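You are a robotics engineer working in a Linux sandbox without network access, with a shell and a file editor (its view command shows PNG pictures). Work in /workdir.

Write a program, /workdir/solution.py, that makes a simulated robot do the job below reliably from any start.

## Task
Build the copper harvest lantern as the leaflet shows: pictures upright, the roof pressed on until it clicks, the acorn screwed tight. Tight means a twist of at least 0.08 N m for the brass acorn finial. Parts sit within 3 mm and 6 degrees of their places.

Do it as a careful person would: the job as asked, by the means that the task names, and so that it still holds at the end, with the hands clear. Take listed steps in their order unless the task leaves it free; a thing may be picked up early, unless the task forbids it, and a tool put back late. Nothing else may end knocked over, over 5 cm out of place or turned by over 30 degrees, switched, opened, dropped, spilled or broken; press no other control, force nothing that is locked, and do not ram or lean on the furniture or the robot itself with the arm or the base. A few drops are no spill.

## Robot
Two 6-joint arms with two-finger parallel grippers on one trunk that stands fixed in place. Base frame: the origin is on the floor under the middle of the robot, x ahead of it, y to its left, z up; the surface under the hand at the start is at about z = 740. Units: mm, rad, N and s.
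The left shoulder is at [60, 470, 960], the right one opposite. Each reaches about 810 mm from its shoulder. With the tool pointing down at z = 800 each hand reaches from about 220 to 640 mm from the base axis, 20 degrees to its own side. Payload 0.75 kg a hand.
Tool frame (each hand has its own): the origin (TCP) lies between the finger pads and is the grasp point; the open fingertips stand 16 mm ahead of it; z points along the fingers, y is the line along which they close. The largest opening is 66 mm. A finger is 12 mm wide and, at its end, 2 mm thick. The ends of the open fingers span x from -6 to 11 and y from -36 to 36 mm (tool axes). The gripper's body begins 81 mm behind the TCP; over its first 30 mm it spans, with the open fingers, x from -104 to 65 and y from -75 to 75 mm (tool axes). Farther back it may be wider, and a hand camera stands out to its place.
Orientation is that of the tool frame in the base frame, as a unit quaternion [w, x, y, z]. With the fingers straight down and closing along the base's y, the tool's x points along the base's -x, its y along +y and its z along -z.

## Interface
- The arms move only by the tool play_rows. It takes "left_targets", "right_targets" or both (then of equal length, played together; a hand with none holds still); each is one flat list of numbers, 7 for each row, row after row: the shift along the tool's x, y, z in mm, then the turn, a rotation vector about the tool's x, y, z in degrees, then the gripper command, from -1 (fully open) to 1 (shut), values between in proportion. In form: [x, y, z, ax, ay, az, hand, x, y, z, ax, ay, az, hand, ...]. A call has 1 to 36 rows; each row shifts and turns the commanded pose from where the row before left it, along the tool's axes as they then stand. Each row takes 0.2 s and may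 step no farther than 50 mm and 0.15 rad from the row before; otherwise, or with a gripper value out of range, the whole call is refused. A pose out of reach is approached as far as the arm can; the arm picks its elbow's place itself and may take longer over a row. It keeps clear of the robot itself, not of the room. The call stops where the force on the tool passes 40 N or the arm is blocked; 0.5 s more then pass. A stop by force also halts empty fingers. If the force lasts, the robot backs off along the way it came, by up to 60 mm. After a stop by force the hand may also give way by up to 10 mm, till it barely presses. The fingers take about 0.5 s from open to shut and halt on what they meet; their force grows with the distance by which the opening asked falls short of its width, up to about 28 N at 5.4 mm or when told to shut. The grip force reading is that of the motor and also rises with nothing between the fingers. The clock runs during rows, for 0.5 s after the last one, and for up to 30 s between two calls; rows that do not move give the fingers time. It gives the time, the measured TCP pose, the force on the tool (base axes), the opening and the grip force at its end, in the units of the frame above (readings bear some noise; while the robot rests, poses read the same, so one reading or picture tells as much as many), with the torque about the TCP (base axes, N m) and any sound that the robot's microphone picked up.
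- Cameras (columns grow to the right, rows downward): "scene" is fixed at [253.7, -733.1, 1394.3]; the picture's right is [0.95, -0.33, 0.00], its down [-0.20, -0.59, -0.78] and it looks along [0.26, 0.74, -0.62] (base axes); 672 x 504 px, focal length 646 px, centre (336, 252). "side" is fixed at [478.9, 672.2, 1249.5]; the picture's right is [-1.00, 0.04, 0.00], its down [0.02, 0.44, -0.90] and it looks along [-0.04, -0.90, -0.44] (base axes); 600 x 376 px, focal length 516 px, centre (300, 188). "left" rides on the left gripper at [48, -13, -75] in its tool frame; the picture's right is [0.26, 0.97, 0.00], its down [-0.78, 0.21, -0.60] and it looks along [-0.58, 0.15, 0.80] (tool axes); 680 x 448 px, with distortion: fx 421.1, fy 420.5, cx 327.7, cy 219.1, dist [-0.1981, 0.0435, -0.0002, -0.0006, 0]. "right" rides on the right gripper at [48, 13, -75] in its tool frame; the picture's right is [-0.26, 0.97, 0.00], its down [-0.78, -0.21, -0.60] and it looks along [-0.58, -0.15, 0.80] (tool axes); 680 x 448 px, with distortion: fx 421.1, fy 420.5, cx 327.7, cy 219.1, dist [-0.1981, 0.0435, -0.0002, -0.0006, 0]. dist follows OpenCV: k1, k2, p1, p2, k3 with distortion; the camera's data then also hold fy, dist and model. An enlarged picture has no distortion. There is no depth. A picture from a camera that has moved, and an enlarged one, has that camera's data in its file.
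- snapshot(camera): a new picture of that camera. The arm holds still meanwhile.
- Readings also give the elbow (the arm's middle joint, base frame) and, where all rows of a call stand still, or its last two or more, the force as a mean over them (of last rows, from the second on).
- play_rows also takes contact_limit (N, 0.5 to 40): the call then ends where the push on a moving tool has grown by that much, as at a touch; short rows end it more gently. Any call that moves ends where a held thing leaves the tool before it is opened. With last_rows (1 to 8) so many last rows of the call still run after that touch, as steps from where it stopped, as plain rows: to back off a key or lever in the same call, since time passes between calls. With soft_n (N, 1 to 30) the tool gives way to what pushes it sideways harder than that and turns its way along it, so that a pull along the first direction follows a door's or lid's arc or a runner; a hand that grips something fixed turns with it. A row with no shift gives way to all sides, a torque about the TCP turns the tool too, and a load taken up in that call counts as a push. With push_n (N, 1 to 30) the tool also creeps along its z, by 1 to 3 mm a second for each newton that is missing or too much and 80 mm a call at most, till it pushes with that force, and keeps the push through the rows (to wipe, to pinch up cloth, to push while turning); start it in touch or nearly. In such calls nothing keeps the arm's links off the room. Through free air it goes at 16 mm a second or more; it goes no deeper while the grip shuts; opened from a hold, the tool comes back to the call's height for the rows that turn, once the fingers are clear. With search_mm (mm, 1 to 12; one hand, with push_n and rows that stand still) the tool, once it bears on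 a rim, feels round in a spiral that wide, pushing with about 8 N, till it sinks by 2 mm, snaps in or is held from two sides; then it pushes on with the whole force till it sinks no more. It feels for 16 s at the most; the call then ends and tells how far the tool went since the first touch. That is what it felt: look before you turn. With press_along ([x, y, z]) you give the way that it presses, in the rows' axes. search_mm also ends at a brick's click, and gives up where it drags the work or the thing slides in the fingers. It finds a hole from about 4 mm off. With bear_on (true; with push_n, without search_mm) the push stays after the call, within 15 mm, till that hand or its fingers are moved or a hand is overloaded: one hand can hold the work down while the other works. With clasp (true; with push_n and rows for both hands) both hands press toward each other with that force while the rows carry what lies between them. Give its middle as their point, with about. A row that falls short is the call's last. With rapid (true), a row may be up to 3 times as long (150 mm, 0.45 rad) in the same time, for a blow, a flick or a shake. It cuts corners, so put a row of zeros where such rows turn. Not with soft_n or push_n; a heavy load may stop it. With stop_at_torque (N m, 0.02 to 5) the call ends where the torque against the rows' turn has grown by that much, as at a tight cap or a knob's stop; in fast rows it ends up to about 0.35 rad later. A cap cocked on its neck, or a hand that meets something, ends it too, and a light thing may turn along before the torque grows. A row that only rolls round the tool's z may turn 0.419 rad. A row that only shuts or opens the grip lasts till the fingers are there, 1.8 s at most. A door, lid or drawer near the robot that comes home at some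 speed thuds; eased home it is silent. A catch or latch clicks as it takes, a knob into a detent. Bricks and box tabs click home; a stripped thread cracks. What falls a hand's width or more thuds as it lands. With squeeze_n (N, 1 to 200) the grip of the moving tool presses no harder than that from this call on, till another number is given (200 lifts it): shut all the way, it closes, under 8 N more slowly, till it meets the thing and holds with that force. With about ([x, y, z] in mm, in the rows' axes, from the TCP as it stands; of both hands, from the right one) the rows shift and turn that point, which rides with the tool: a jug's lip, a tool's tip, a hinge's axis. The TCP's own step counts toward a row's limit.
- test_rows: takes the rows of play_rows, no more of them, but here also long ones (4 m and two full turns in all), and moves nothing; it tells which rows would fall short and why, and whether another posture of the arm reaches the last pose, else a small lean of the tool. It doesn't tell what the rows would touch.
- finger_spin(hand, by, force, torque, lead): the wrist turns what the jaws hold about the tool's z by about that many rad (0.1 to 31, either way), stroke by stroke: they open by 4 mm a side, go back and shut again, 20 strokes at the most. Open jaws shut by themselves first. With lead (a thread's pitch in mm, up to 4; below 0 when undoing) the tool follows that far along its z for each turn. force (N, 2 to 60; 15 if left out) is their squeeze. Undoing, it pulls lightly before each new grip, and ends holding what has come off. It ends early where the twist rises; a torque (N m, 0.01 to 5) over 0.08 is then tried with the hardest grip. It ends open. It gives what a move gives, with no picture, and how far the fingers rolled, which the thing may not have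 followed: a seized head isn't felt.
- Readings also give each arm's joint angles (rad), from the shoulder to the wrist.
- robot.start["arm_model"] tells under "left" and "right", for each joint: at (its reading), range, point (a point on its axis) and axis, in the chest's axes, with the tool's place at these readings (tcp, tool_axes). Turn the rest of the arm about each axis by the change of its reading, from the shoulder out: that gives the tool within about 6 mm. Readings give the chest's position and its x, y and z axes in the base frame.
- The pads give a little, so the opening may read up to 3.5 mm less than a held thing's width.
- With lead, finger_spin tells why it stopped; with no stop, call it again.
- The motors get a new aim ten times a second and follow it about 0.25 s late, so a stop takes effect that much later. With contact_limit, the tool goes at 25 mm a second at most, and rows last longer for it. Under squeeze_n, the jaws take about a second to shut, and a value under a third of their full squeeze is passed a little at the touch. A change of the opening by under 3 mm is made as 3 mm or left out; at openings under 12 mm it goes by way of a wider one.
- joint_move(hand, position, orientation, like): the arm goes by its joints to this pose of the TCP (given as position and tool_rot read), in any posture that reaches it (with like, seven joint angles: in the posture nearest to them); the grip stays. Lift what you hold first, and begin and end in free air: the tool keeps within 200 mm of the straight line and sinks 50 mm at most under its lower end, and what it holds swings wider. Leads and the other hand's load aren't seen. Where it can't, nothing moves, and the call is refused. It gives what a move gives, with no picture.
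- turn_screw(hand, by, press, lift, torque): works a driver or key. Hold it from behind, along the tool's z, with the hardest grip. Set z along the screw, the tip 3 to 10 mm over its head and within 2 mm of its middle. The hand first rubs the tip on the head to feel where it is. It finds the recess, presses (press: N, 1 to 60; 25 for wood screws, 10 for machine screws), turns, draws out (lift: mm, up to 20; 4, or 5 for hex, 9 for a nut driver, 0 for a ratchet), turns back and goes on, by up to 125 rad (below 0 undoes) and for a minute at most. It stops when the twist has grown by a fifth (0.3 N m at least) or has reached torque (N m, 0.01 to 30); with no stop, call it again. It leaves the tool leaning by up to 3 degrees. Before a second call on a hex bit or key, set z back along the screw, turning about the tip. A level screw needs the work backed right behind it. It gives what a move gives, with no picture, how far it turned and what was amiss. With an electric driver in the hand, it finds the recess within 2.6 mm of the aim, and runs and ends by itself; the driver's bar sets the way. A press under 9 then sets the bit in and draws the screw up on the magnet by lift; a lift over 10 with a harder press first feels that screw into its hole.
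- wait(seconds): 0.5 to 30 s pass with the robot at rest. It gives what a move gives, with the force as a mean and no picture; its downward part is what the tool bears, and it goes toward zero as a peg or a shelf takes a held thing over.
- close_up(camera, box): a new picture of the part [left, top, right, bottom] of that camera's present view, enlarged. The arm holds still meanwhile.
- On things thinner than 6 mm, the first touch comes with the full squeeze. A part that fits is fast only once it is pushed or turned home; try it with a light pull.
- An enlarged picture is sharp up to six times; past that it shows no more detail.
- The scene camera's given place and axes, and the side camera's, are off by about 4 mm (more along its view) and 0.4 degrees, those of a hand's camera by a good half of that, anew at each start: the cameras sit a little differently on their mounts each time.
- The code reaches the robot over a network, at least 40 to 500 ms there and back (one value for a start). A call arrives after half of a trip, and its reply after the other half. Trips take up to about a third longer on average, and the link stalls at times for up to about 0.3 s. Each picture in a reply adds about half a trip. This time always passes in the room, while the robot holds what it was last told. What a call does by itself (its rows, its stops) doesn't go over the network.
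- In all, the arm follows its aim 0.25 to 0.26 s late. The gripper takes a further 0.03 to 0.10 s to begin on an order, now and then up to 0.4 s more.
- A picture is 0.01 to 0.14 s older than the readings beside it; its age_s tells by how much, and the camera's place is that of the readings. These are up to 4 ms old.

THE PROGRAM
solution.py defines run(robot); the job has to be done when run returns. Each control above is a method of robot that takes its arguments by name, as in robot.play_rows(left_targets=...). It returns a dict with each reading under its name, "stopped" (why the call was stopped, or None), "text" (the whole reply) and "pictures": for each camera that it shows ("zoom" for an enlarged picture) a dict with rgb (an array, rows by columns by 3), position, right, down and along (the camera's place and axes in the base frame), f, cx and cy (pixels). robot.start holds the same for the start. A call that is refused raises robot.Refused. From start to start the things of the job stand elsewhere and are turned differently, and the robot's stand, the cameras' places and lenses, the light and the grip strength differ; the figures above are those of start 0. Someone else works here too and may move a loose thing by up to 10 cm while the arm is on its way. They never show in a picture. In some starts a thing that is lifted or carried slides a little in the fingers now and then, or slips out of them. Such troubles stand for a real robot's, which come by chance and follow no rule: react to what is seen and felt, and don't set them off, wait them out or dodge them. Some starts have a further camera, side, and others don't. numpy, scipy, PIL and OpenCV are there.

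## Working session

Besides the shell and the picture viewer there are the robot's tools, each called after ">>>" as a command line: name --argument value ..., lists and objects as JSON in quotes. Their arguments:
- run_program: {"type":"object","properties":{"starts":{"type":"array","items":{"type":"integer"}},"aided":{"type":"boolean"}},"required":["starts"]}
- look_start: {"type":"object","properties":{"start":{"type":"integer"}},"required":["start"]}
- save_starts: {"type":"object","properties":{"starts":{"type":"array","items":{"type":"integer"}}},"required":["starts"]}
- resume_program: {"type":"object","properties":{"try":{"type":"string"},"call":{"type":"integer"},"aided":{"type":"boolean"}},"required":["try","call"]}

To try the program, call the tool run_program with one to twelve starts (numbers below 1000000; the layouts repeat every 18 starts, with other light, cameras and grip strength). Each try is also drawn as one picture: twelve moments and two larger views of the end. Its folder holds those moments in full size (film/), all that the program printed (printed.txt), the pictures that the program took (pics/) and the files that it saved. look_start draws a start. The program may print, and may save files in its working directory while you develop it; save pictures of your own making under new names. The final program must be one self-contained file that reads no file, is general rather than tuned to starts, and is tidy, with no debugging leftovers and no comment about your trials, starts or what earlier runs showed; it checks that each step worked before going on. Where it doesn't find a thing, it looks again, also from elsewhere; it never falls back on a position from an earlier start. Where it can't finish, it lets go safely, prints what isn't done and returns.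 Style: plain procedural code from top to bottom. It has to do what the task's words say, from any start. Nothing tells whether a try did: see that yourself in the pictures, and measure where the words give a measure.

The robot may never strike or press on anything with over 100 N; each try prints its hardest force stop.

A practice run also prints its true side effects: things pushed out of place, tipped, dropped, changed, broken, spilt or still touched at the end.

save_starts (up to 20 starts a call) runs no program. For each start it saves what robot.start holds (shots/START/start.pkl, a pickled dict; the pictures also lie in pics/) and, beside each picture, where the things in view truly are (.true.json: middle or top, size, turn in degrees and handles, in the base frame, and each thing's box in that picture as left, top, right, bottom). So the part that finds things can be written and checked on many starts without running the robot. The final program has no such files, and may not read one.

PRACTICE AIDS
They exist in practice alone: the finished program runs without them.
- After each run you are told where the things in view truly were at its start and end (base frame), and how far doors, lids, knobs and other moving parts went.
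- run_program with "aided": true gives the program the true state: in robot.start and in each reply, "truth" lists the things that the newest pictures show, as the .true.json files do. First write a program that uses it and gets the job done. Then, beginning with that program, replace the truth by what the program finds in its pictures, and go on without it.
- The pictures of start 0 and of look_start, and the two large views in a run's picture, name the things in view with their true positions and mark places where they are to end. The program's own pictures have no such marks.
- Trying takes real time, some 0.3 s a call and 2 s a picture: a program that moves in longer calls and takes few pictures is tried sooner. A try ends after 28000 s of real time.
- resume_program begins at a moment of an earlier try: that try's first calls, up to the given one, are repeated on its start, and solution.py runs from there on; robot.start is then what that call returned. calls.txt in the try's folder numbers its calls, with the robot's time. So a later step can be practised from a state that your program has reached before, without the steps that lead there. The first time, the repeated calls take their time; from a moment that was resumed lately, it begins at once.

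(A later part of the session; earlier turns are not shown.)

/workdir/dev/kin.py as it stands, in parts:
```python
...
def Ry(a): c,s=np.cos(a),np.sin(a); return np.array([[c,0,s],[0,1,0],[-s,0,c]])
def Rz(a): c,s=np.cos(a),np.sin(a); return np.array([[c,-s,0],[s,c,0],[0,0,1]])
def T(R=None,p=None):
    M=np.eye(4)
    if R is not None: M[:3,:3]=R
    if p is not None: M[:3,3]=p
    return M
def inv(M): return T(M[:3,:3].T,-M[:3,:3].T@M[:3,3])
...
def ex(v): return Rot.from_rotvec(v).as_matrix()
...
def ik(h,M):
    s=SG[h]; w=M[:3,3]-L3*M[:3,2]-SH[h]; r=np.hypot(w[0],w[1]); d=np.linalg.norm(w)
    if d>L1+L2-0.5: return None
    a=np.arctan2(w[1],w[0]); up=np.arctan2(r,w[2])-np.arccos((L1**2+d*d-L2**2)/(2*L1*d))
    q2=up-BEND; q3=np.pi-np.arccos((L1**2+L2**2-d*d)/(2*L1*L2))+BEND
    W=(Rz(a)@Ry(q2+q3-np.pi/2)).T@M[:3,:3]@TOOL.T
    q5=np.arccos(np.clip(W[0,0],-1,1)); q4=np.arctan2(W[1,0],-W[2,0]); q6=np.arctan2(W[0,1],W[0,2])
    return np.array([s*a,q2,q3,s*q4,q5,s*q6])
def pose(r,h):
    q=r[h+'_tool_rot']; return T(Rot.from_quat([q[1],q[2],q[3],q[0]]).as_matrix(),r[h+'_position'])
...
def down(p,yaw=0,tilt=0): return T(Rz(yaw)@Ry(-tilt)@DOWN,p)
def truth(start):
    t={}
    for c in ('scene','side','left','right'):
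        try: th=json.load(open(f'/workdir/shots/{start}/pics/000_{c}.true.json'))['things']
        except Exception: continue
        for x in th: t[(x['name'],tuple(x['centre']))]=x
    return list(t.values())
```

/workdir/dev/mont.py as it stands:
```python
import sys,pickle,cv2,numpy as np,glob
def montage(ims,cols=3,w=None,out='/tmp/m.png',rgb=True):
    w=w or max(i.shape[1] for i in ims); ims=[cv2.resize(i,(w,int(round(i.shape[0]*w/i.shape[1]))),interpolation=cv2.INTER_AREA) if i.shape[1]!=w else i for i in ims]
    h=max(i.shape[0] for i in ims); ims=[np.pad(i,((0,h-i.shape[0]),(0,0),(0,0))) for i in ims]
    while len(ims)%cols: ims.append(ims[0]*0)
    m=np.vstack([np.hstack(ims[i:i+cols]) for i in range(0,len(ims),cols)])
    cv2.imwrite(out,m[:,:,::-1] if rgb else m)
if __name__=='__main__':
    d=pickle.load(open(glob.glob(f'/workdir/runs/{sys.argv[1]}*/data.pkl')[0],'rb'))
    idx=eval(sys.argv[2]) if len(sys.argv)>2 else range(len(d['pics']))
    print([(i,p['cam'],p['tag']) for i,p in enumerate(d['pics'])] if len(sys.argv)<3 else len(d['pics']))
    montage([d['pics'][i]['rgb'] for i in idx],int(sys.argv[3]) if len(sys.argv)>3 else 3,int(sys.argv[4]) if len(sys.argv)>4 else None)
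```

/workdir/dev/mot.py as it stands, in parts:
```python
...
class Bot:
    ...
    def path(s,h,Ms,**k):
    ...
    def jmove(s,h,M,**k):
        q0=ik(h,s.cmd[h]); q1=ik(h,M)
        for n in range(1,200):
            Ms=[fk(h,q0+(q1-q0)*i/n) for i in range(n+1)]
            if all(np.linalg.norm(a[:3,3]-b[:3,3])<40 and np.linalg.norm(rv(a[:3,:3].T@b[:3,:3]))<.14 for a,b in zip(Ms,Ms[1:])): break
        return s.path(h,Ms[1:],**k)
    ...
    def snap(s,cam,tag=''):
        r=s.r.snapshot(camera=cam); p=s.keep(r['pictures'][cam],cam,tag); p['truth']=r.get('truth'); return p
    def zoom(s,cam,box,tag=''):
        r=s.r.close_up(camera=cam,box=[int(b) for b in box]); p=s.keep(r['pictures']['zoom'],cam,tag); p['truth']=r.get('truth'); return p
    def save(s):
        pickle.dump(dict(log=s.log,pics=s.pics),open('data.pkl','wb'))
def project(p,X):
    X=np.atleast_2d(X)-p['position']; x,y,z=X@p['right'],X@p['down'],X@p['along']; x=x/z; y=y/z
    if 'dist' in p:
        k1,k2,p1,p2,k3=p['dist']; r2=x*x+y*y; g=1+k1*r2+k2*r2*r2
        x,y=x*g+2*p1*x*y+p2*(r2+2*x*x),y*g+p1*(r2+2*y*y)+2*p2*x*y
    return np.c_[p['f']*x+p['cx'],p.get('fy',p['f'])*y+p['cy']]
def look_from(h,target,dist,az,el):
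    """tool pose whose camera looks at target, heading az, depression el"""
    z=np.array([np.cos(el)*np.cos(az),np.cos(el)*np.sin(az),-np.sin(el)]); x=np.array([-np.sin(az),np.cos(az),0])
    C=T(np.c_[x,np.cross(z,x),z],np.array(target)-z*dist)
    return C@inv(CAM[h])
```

View /tmp/m.png

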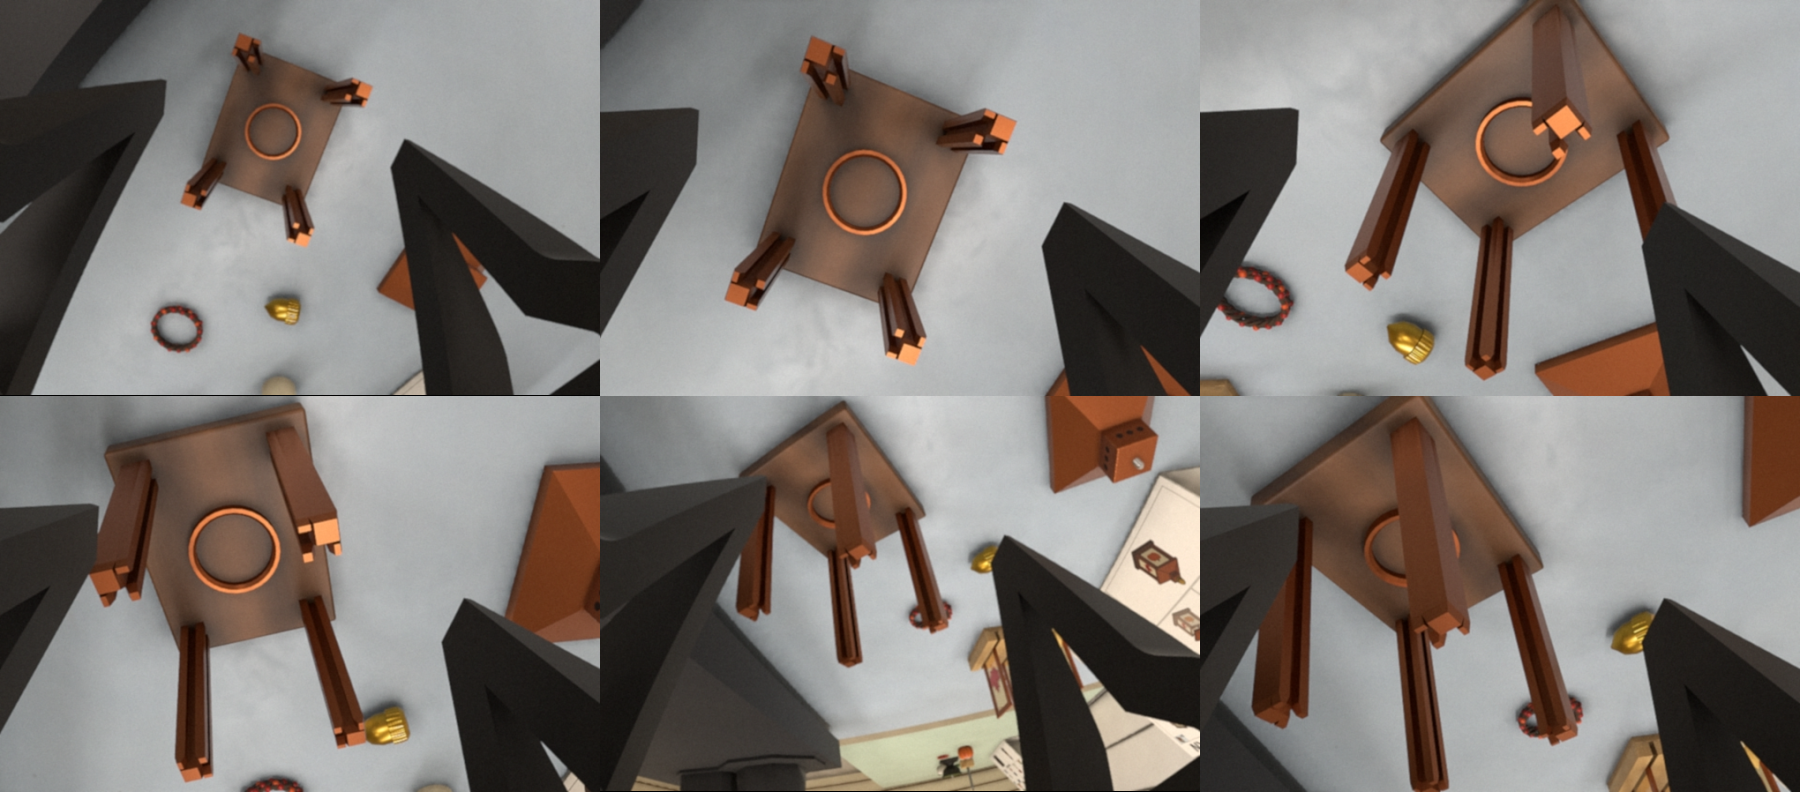

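```bash
cd /workdir; cat > solution.py <<'EOF'
import sys; sys.path.insert(0,'/workdir/dev')
from mot import *
def run(robot):
    b=Bot(robot); rad=np.radians
    F=np.array([329,78,804.]); ROOF=np.array([556,107,772.]); AC=np.array([464,-45,752.]); RING=np.array([403,-146,746.]); CAN=np.array([545,-132,787.]); HO=np.array([552,-291,795.])
    def z(cam,p,X,half,tag):
        u=project(p,X)[0]; w=half*p['f']/np.linalg.norm(X-p['position']); H,W=p['rgb'].shape[:2]
        w=min(w,H/2-1); u=np.clip(u,[w,w],[W-w,H-w])
        return b.zoom(cam,[u[0]-w,u[1]-w,u[0]+w,u[1]+w],tag)
    h='left'
    b.jmove(h,down([300,150,1060],rad(-50)))
    for X,tag,half,views in [(F,'frame',120,[(-50,74,300),(-20,55,300),(-80,55,300),(-50,35,330),(-10,35,330),(-110,35,330),(20,45,330)]),
                        (ROOF,'roof',100,[(-30,70,300),(-10,40,330),(-60,35,330),(-90,45,300)])]:
        for az,el,d in views:
            M=look_from(h,X+[0,0,30],d,rad(az),rad(el)); q=ik(h,M)
            if q is None or M[2,3]<920: print('skip',tag,az,el); continue
            b.jmove(h,M); p=b.snap(h,tag); z(h,p,X+[0,0,20],half,tag)
    b.jmove(h,down([300,400,1100],rad(0)))
    h='right'
    b.jmove(h,down([300,-300,1050],rad(30)))
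    for X,tag,half,views in [(AC,'acorn',45,[(40,74,300),(70,45,330),(10,45,330)]),(RING,'ring',55,[(40,74,300),(40,40,360)]),(CAN,'candle',70,[(30,65,280),(60,30,380),(10,35,360)]),
                        (HO,'holder',125,[(15,72,300),(-9,40,330),(40,40,330),(81,45,300),(60,55,300)])]:
        for az,el,d in views:
            M=look_from(h,X+[0,0,20],d,rad(az),rad(el)); q=ik(h,M)
            if q is None or M[2,3]<890: print('skip',tag,az,el); continue
            b.jmove(h,M); p=b.snap(h,tag); z(h,p,X+[0,0,15],half,tag)
    b.jmove(h,down([300,-650,1100],rad(-20)))
    for cam in('scene','side'):
        p=b.snap(cam,'all')
        for X,tag,half in[(F,'frame',95),(ROOF,'roof',80),(AC,'acorn',40),(RING,'ring',45),(CAN,'candle',60),(HO,'holder',110)]: z(cam,p,X,half,tag)
    b.save()
EOF
```

```text
(no output)
```

>>> run_program --starts '[3]'

```text
start 3: the program ran to its end; ended at 74 s after 84 calls; force stops 0; side effects: none; picture: runs/005_start3/film.png
truly, at the start (base frame, mm): copper lantern frame middle [329.0, 78.0, 804.0], turned 114.0 degrees; slim flameless candle middle [545.0, -132.0, 787.0], turned 30.0 degrees; red berry ring middle [403.0, -146.0, 746.0], turned -143.0 degrees; wide pumpkin pane middle [606.0, -299.0, 803.0], turned -99.0 degrees; wide pumpkin pane middle [531.0, -288.0, 803.0], turned -99.0 degrees; narrow leaf pane middle [568.0, -293.0, 803.0], turned -99.0 degrees; narrow leaf pane middle [493.0, -282.0, 803.0], turned -99.0 degrees; copper lantern roof middle [556.0, 107.0, 772.0], turned -75.0 degrees; brass acorn finial middle [464.0, -45.0, 752.0], turned -86.0 degrees
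truly, at the end (base frame, mm): copper lantern frame middle [329.0, 78.0, 804.0], turned 114.0 degrees; slim flameless candle middle [545.0, -132.0, 787.0], turned 30.0 degrees; red berry ring middle [403.0, -146.0, 746.0], turned -143.0 degrees; wide pumpkin pane middle [606.0, -299.0, 803.0], turned -99.0 degrees; wide pumpkin pane middle [531.0, -288.0, 803.0], turned -99.0 degrees; narrow leaf pane middle [568.0, -293.0, 803.0], turned -99.0 degrees; narrow leaf pane middle [493.0, -282.0, 803.0], turned -99.0 degrees; copper lantern roof middle [556.0, 107.0, 772.0], turned -75.0 degrees; brass acorn finial middle [464.0, -45.0, 752.0], turned -86.0 degrees
skip roof -30 70
skip acorn 40 74
```

```bash
cd /workdir; python3 dev/mont.py 005 ; python3 dev/mont.py 005 "[1,7,15,17,23,25,29,31,33,35,39,45]" 4 500
```

```text
[(0, 'left', 'frame'), (1, 'left', 'frame'), (2, 'left', 'frame'), (3, 'left', 'frame'), (4, 'left', 'frame'), (5, 'left', 'frame'), (6, 'left', 'frame'), (7, 'left', 'frame'), (8, 'left', 'frame'), (9, 'left', 'frame'), (10, 'left', 'frame'), (11, 'left', 'frame'), (12, 'left', 'frame'), (13, 'left', 'frame'), (14, 'left', 'roof'), (15, 'left', 'roof'), (16, 'left', 'roof'), (17, 'left', 'roof'), (18, 'left', 'roof'), (19, 'left', 'roof'), (20, 'right', 'acorn'), (21, 'right', 'acorn'), (22, 'right', 'acorn'), (23, 'right', 'acorn'), (24, 'right', 'ring'), (25, 'right', 'ring'), (26, 'right', 'ring'), (27, 'right', 'ring'), (28, 'right', 'candle'), (29, 'right', 'candle'), (30, 'right', 'candle'), (31, 'right', 'candle'), (32, 'right', 'candle'), (33, 'right', 'candle'), (34, 'right', 'holder'), (35, 'right', 'holder'), (36, 'right', 'holder'), (37, 'right', 'holder'), (38, 'right', 'holder'), (39, 'right', 'holder'), (40, 'right', 'holder'), (41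, 'right', 'holder'), (42, 'right', 'holder'), (43, 'right', 'holder'), (44, 'scene', 'all'), (45, 'scene', 'frame'), (46, 'scene', 'roof'), (47, 'scene', 'acorn'), (48, 'scene', 'ring'), (49, 'scene', 'candle'), (50, 'scene', 'holder'), (51, 'side', 'all'), (52, 'side', 'frame'), (53, 'side', 'roof'), (54, 'side', 'acorn'), (55, 'side', 'ring'), (56, 'side', 'candle'), (57, 'side', 'holder')]
58
```

View /tmp/m.png

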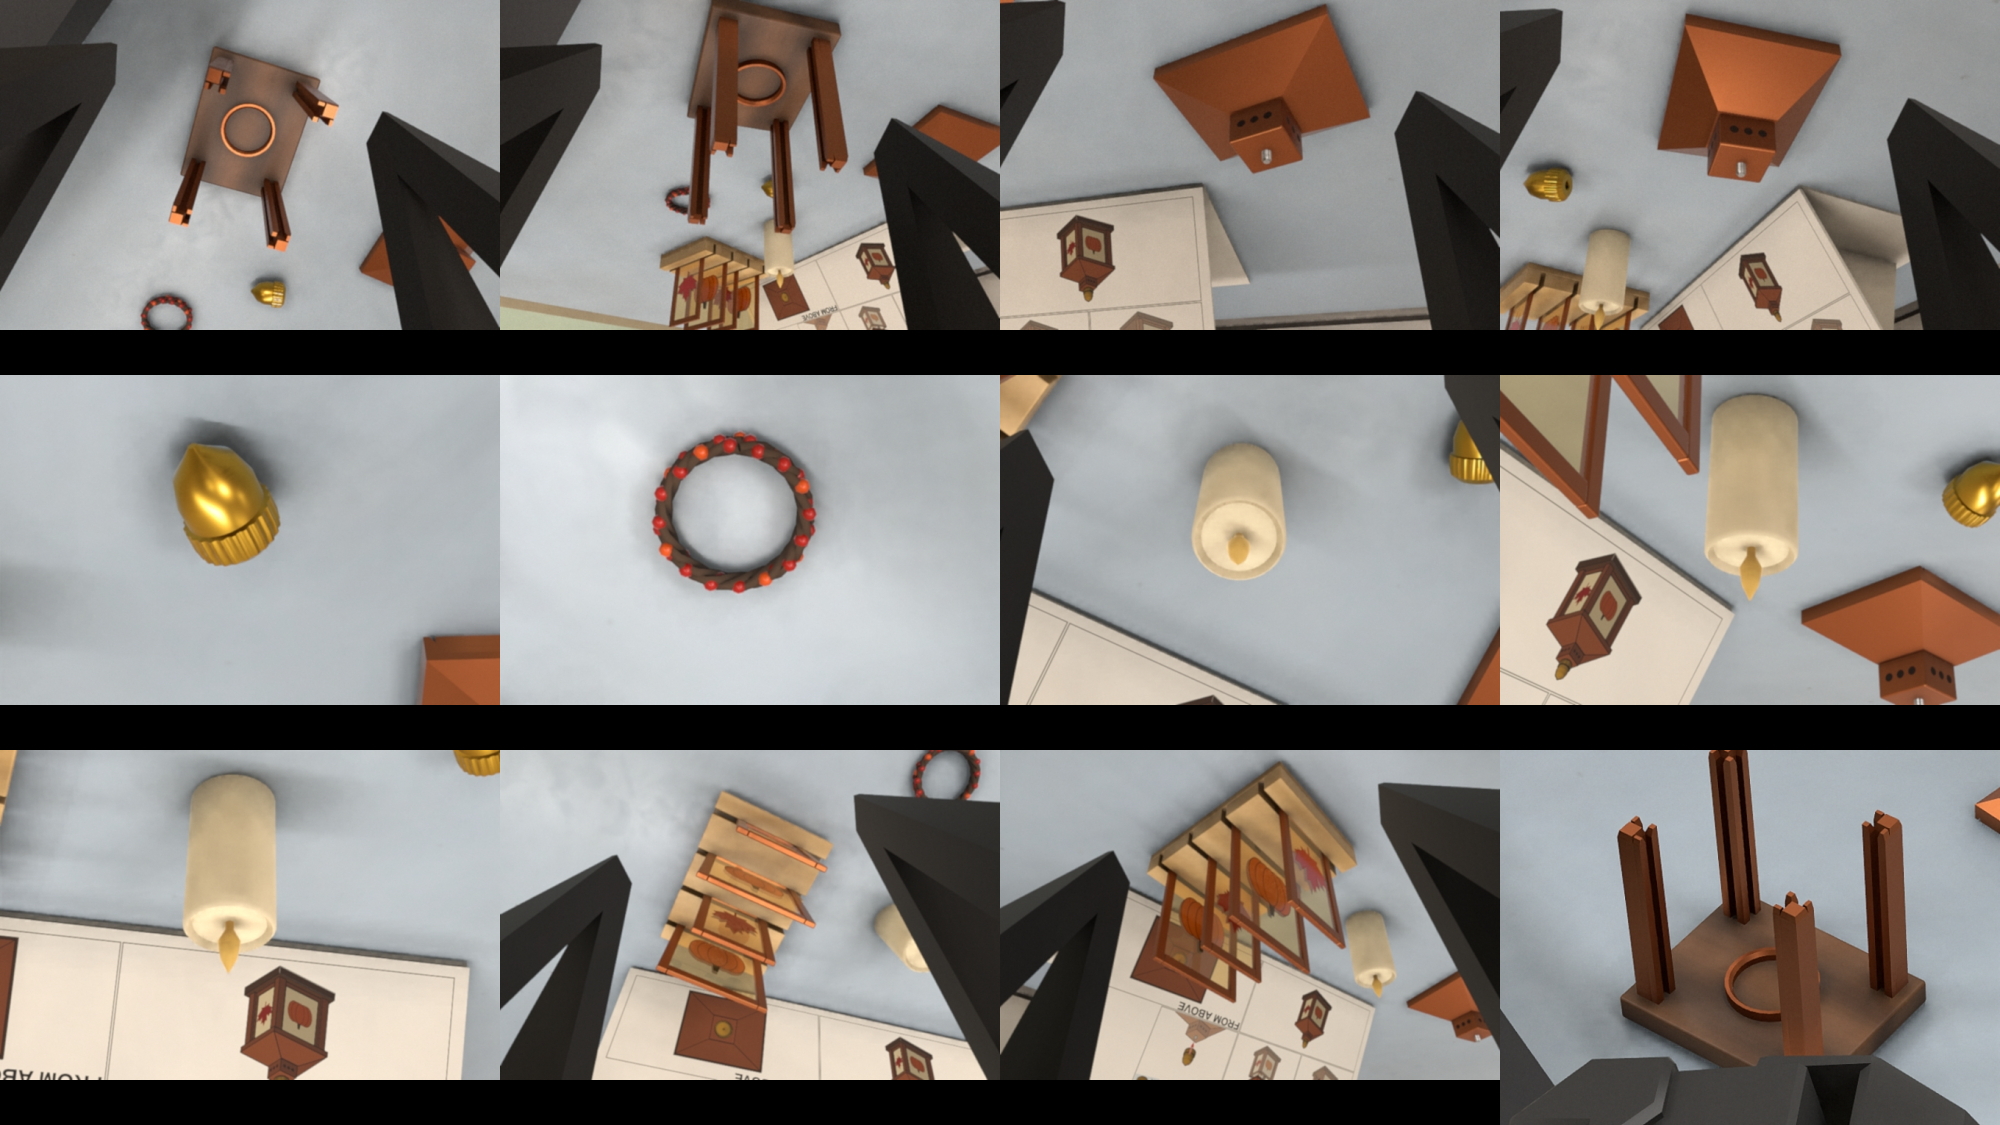

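```bash
cd /workdir/dev; python3 -c "
from mont import *
d=pickle.load(open('../runs/005_start3/data.pkl','rb'))['pics']; e=pickle.load(open('../runs/004_start3/data.pkl','rb'))['pics']
def crop(im,x,y,w): return cv2.resize(im[max(0,y-w//2):y+w//2,max(0,x-w//2):x+w//2],(450,450),interpolation=cv2.INTER_CUBIC)
ims=[crop(e[3]['rgb'],410,140,100),crop(e[5]['rgb'],362,160,100),crop(e[1]['rgb'],455,150,100),crop(d[45]['rgb'],512,115,100),crop(d[45]['rgb'],185,115,100),crop(d[45]['rgb'],395,215,100),crop(d[46]['rgb'],336,252,500),crop(d[53]['rgb'],300,188,370)]
montage(ims,4)
"
```

```text
(no output)
```

View /tmp/m.png

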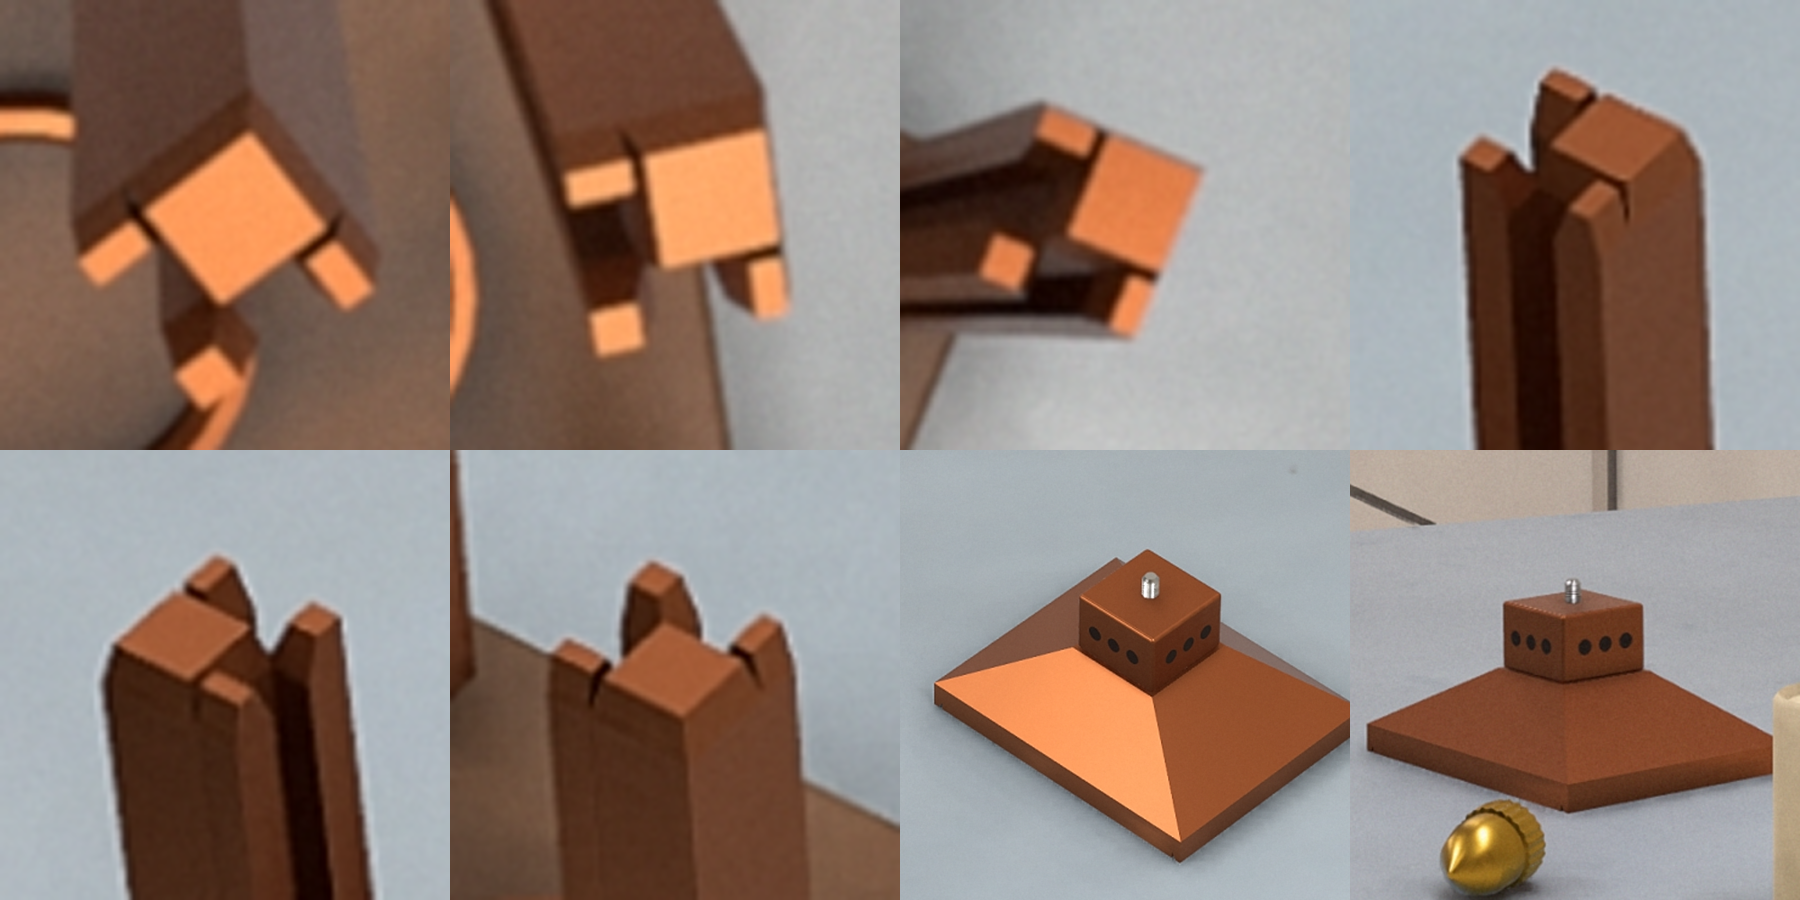

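```bash
cd /workdir/dev; cat > vis.py <<'EOF'
import numpy as np, cv2
from types import SimpleNamespace as NS
from scipy.spatial import ConvexHull
from kin import T,inv,rv,ex,Rx,Ry,Rz

def solid(points):
    """Convex solid: corners, face planes and edges with their two normals."""
    V=np.array(points,float); hull=ConvexHull(V); eq=hull.equations; edges=[]
    for f,(tri,near) in enumerate(zip(hull.simplices,hull.neighbors)):
        for k in range(3):
            g=near[k]
            if g>f and eq[f,:3]@eq[g,:3]<0.99999:
                a,b=sorted(np.delete(tri,k)); edges.append((a,b,f,g))
    edges.sort()
    planes=eq[np.sort(np.unique(eq.round(4),axis=0,return_index=True)[1])]
    e=np.array(edges)
    return NS(V=V,planes=planes,A=V[e[:,0]],B=V[e[:,1]],n1=eq[e[:,2],:3],n2=eq[e[:,3],:3],centre=(V.min(0)+V.max(0))/2,radius=np.linalg.norm(np.ptp(V,axis=0))/2)
def block(x0,x1,y0,y1,*levels):
    """levels: (z, inset)"""
    x0,x1=sorted((x0,x1)); y0,y1=sorted((y0,y1))
    return solid([(x,y,z) for z,i in levels for x in (x0+i,x1-i) for y in (y0+i,y1-i)])
def lathe(profile,n=40,a0=0,a1=2*np.pi):
    a=np.linspace(a0,a1,n+1)[:n if a1-a0>6 else n+1]
    return solid([(r*np.cos(t),r*np.sin(t),z) for r,z in profile for t in (a if r>0 else a[:1])])
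def hoop(profile,n=32):
    return [lathe(profile,1,2*np.pi*k/n,2*np.pi*(k+1)/n) for k in range(n)]
def inside(solids,P):
    out=np.zeros(len(P),bool)
    for s in solids: out|=(P@s.planes[:,:3].T+s.planes[:,3]).max(1)<0
    return out
def model(solids,spacing=3.0,counts=None):
    P,D,N1,N2,L,cnt=[],[],[],[],[],[]
    for s in solids:
        for a,b,n1,n2 in zip(s.A,s.B,s.n1,s.n2):
            l=np.linalg.norm(b-a); n=max(1,int(round(l/spacing))); cnt.append(n)
            for t in (np.arange(n)+.5)/n: P.append(a+(b-a)*t); D.append((b-a)/l); N1.append(n1); N2.append(n2); L.append(l/n/spacing)
    P,D,N1,N2,L=map(np.array,(P,D,N1,N2,L))
    c=(N1*N2).sum(1,keepdims=True); s=np.sqrt(1-c*c)
    past1=(N2-c*N1)/s; past2=(N1-c*N2)/s
    flat1=inside(solids,P+.3*past1-.1*N1); wall1=inside(solids,P+.3*past1+.1*N1)
    flat2=inside(solids,P+.3*past2-.1*N2); wall2=inside(solids,P+.3*past2+.1*N2)
    keep=~(flat1&~wall1)&~(flat2&~wall2)&~(flat1&flat2)
    concave=(flat1|flat2)
    N1=np.where(flat2[:,None],N2,N1); N2=np.where(flat1[:,None],N1,N2)
    V=np.vstack([s.V for s in solids])
    return NS(solids=solids,P=P[keep],D=D[keep],N1=N1[keep],N2=N2[keep],L=np.minimum(L[keep],1),sharp=c[keep,0]<.8,concave=concave[keep],
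              centre=(V.min(0)+V.max(0))/2,radius=np.linalg.norm(np.ptp(V,axis=0))/2,V=V)
def carry(M,P): return P@M[:3,:3].T+M[:3,3]
def hidden(solids,eye,P,far=None):
    """Which sight lines from eye to P pass through a solid."""
    ray=P-eye; length=np.linalg.norm(ray,axis=1); ray=ray/length[:,None]; out=np.zeros(len(P),bool)
    end=length-.4 if far is None else np.full(len(P),far)
    for s in solids:
        c=s.centre-eye; idx=np.nonzero(~out&(c@c-(ray@c)**2<s.radius**2))[0]
        if not len(idx): continue
        den=ray[idx]@s.planes[:,:3].T; num=-(s.planes[:,:3]@eye+s.planes[:,3]+.05)
        t=num/np.where(np.abs(den)<1e-9,1e-9,den)
        t0=np.where(den<=-1e-9,t,0).max(1); t1=np.minimum(np.where(den>-1e-9,t,1e9).min(1),end[idx])
        out[idx]=t0<t1
    return out
def make_view(pic,cam=None):
    rgb=pic['rgb'].astype(np.float32)
    C=T(np.c_[pic['right'],pic['down'],pic['along']],pic['position']); u,_,vt=np.linalg.svd(C[:3,:3]); C[:3,:3]=u@vt
    f,fy,cx,cy=pic['f'],pic.get('fy',pic['f']),pic['cx'],pic['cy']
    if 'dist' in pic:
        K=np.array([[f,0,cx-.5],[0,fy,cy-.5],[0,0,1]]); rgb=cv2.undistort(rgb,K,np.array(pic['dist'],float))
    log=np.log(cv2.GaussianBlur(rgb,(0,0),.8)+12)
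    return NS(rgb=rgb,log=log,f=np.array([f,fy]),c=np.array([cx-.5,cy-.5]),read=C,pose=C.copy(),size=rgb.shape[1::-1],cam=cam or pic.get('cam'))
def pixels(view,X):
    Y=(X-view.pose[:3,3])@view.pose[:3,:3]
    return Y[...,:2]/np.maximum(Y[...,2:],1)*view.f+view.c
def outline(view,thing,others=()):
    """Visible edge points of a thing: model point, picture normal, whether it is an outer edge, weight."""
    m=thing.model; eye=carry(inv(thing.pose),view.pose[:3,3]); ray=eye-m.P; ray/=np.linalg.norm(ray,axis=1,keepdims=True)
    a,b=(ray*m.N1).sum(1),(ray*m.N2).sum(1); rim=(a>0)!=(b>0)
    idx=np.nonzero(rim|((a>.1)&(b>.1)&m.sharp))[0]
    X=carry(thing.pose,m.P[idx]); u=pixels(view,X)
    ok=(u>4).all(1)&(u<np.array(view.size)-5).all(1)&((X-view.pose[:3,3])@view.pose[:3,2]>20)
    idx,X=idx[ok],X[ok]
    ok=~hidden(m.solids,eye,m.P[idx]+.1*(m.N1[idx]+m.N2[idx]))
    for o in others:
        if o is not thing:
            I=inv(o.pose); ok&=~hidden(o.model.solids,carry(I,view.pose[:3,3]),carry(I,X))
    idx,X=idx[ok],X[ok]; rim=rim[idx]
    mean=m.N1[idx]+m.N2[idx]; side=np.cross(m.D[idx],ray[idx]); span=np.linalg.norm(side,axis=1)
    side=side*np.sign((side*mean).sum(1)+1e-9)[:,None]
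    side=np.where(m.sharp[idx,None]|(span[:,None]>2),side,mean-(mean*ray[idx]).sum(1,keepdims=True)*ray[idx])
    side/=np.linalg.norm(side,axis=1,keepdims=True)+1e-9
    outer=rim&~hidden(m.solids,eye,m.P[idx]+1.5*side,far=5000)
    n=(side@thing.pose[:3,:3].T@view.pose[:3,:3])[:,:2]; n/=np.linalg.norm(n,axis=1,keepdims=True)+1e-9
    return NS(idx=idx,P=m.P[idx],u=pixels(view,X),n=n,outer=outer,rim=rim,w=m.L[idx]*span)
def sample(img,u):
    u=u.astype(np.float32); return cv2.remap(img,u[...,0],u[...,1],cv2.INTER_LINEAR,borderMode=cv2.BORDER_REPLICATE)
def find_edges(view,o,reach,outer_only):
    """Search along each normal; gives matched pixels and weights."""
    s=np.arange(-reach-2,reach+3); t=np.c_[-o.n[:,1],o.n[:,0]]
    line=o.u[:,None]+s[None,:,None]*o.n[:,None]
    prof=sum(sample(view.log,line+k*t[:,None]) for k in (-1.5,0,1.5))/3
    rgbp=np.exp(prof)
    warm=(rgbp[...,0]-rgbp[...,2]); 
    g=(rgbp[:,2:]-rgbp[:,:-2])/2; level=rgbp.mean(2).mean(1,keepdims=True)
    mag=np.linalg.norm(g,axis=2)/level
    w=prof[...,0]-prof[...,2]; fall=-(w[:,2:]-w[:,:-2])/2
    if outer_only: mag=np.where(fall>.012,np.minimum(mag,fall*6),0)
    peak=(mag[:,1:-1]>=mag[:,:-2])&(mag[:,1:-1]>mag[:,2:])
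    score=np.where(peak,np.sqrt(mag[:,1:-1])*np.exp(-.5*(s[2:-2]/(.7*reach))**2),0)
    k=score.argmax(1); i=np.arange(len(k)); a,b,c=mag[i,k],mag[i,k+1],mag[i,k+2]
    off=s[2:-2][k]+np.clip(.5*(a-c)/np.minimum(a-2*b+c,-1e-9),-.5,.5)
    weight=np.where(score[i,k]>0,np.clip((b-.02)/.06,0,1),0)*o.w
    if outer_only: weight=weight*o.outer
    return o.u+off[:,None]*o.n,weight
def rows_for(view,pose,P,n,u):
    X=carry(pose,P); R=view.pose[:3,:3]; Y=(X-view.pose[:3,3])@R
    r=((Y[:,:2]/Y[:,2:]*view.f+view.c-u)*n).sum(1)
    nf=n*view.f; g=np.c_[nf/Y[:,2:],-(nf*Y[:,:2]).sum(1)/Y[:,2]**2]@R.T
    return r,g,X
def nudge(M,d): return T(ex(d[3:])@M[:3,:3],M[:3,3]+d[:3])
def draw(view,things,scale=1):
    im=cv2.resize(view.rgb.clip(0,255).astype(np.uint8),None,fx=scale,fy=scale,interpolation=cv2.INTER_CUBIC)
    for t in things:
        o=outline(view,t,things)
        for u,k in zip(o.u,o.outer): cv2.circle(im,tuple(np.round(((u+.5)*scale-.5)*8).astype(int)),6,(0,255,0) if k else (0,255,255),-1,cv2.LINE_AA,3)
    return im
def shift_search(view,things,reach):
    w=view.log[...,0]-view.log[...,2]; w=cv2.GaussianBlur(w,(0,0),2)
    gx,gy=np.gradient(w,axis=1),np.gradient(w,axis=0); m=np.hypot(gx,gy)+.02; gx/=m; gy/=m
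    kx=np.zeros_like(w); ky=np.zeros_like(w)
    for t in things:
        o=outline(view,t,things); u=o.u[o.outer].round().astype(int)
        np.add.at(kx,(u[:,1],u[:,0]),-o.n[o.outer,0]*o.w[o.outer]); np.add.at(ky,(u[:,1],u[:,0]),-o.n[o.outer,1]*o.w[o.outer])
    pad=lambda a:np.pad(a,reach)
    sc=cv2.matchTemplate(pad(gx),kx,cv2.TM_CCORR)+cv2.matchTemplate(pad(gy),ky,cv2.TM_CCORR)
    d=np.array(np.unravel_index(sc.argmax(),sc.shape))[::-1]-reach
    view.pose=view.pose@T(ex([d[1]/view.f[1],-d[0]/view.f[0],0])); return d
EOF
cat > shapes.py <<'EOF'
from vis import *
PAR=dict(frame=dict(bx=62,by=50,bz=12,bc=1.,ox=55,oy=43,c=10,l=5.,t=4.5,top=128,ch=5,ci=1.2,ro=24.5,ri=21,rz=18),
 roof=dict(x=59.5,y=47.5,e=7,z1=36,tx=17,ty=17,cx=17,cy=17,z2=56,sr=3,top=65),
 candle=dict(r=20,h=78,fr=4.5,fz=83,top=94),
 ring=dict(ro=28.5,ri=22,z0=1,z1=11),
 acorn=dict(r0=10.,r1=13.4,z1=3,z2=11,r3=12,r4=12,z4=17,r5=10,z5=25,r6=6,z6=31.5,top=36),
 holder=dict(x=55,y=75,z=24,z0=8,s=2.8,p=38,o=1.),
 wide=dict(x=44.5,t=2,h=110,b=6),narrow=dict(x=32.5,t=2,h=110,b=6))
def build(name,p,spacing=3.):
    p=NS(**p)
    if name=='frame':
        S=[block(-p.bx,p.bx,-p.by,p.by,(0,0),(p.bz-p.bc,0),(p.bz,p.bc))]
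        lv=((p.bz,0),(p.top-p.ch,0),(p.top,p.ci))
        for a in(1,-1):
            for b in(1,-1):
                x,y=p.ox-p.c,p.oy-p.c
                for x0,x1,y0,y1 in((x,p.ox,y,p.oy),(x-p.l,x,p.oy-p.t,p.oy),(p.ox-p.t,p.ox,y-p.l,y),(x-p.l,x,y-p.l,y)):
                    S.append(block(a*x0,a*x1,b*y0,b*y1,*lv))
        S+=hoop([(p.ro,p.bz),(p.ro,p.rz),(p.ri,p.rz),(p.ri,p.bz)])
    if name=='roof':
        S=[solid([(a*x,b*y,z) for x,y,z in((p.x,p.y,0),(p.x,p.y,p.e),(p.tx,p.ty,p.z1)) for a in(1,-1) for b in(1,-1)]),
           block(-p.cx,p.cx,-p.cy,p.cy,(p.z1-1,0),(p.z2,0)),lathe([(p.sr,p.z2),(p.sr,p.top)],12)]
    if name=='candle':
        S=[lathe([(p.r,0),(p.r,p.h)]),lathe([(1.5,p.h-3),(p.fr,p.fz),(0,p.top)],12)]
    if name=='ring':
        m=(p.ro+p.ri)/2; S=hoop([(p.ro,p.z0+2),(p.ro,p.z1-2),(m,p.z1),(p.ri,p.z1-2),(p.ri,p.z0+2),(m,p.z0)])
    if name=='acorn':
        S=[lathe([(p.r0,0),(p.r1,p.z1),(p.r1,p.z2)],24),lathe([(p.r3,p.z2),(p.r4,p.z4),(p.r5,p.z5),(p.r6,p.z6),(0,p.top)],24)]
    if name=='holder':
        ys=[-p.y]+[p.o+p.p*k+s for k in(-1.5,-.5,.5,1.5) for s in(-p.s,p.s)]+[p.y]
        S=[block(-p.x,p.x,-p.y,p.y,(0,0),(p.z0,0))]+[block(-p.x,p.x,a,b,(p.z0,0),(p.z,0)) for a,b in zip(ys[::2],ys[1::2])]
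    if name in('wide','narrow'):
        S=[block(a,b,-p.t,p.t,(c,0),(d,0)) for a,b,c,d in((-p.x,p.b-p.x,0,p.h),(p.x-p.b,p.x,0,p.h),(p.b-p.x,p.x-p.b,0,p.b),(p.b-p.x,p.x-p.b,p.h-p.b,p.h))]
    return model(S,spacing)
NAMES={'frame':'frame','candle':'candle','ring':'ring','roof':'roof','finial':'acorn','holder':'holder'}
def true_things(th,models):
    out=[]
    for t in th:
        w=t['name'].split(); n=w[0] if w[-1]=='pane' else NAMES[w[-1]]; y=np.radians(t['yaw']); R=Rz(y)
        if n=='acorn' and t['tilt']>45: R=Rz(y)@Ry(np.radians(t['tilt']))
        out.append(NS(name=n,model=models[n],pose=T(R,np.array(t['centre'])-R[:,2]*t['size'][2]/2)))
    return out
EOF
cat > t1.py <<'EOF'
from shapes import *; from kin import *; from mont import montage
import time
d=pickle.load(open('../runs/005_start3/data.pkl','rb'))['pics']
t=time.time(); M={n:build(n,PAR[n]) for n in PAR}; print(time.time()-t,{n:len(M[n].P) for n in M})
th=true_things(truth(3),M); print([t.name for t in th])
ims=[]
for i in [1,7,15,23,25,31,39,45,50]:
    v=make_view(d[i]); t=time.time(); s=shift_search(v,th,110); print(i,s,np.degrees(s/v.f).round(1),time.time()-t); ims.append(draw(v,th))
montage(ims,3,560)
EOF
python3 t1.py
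```

```text
0.1411116123199463 {'frame': 2776, 'roof': 552, 'candle': 164, 'ring': 320, 'acorn': 120, 'holder': 1054, 'wide': 512, 'narrow': 448}
['frame', 'candle', 'ring', 'wide', 'wide', 'narrow', 'narrow', 'roof', 'acorn']
1 [ -6 -23] [-0.6 -2.4] 0.07047247886657715
7 [  7 -27] [ 0.7 -2.6] 0.04955124855041504
15 [ 20 -26] [ 1.6 -2.1] 0.04053187370300293
23 [-45  -8] [-1.6 -0.3] 0.04106259346008301
25 [-22 -19] [-1.1 -0.9] 0.040555477142333984
31 [-3 -6] [-0.1 -0.3] 0.03783249855041504
39 [-1 -8] [-0.1 -0.8] 0.04004788398742676
45 [ 18 -32] [ 0.2 -0.4] 0.044658660888671875
50 [  9 -19] [ 0.1 -0.3] 0.03775620460510254
```

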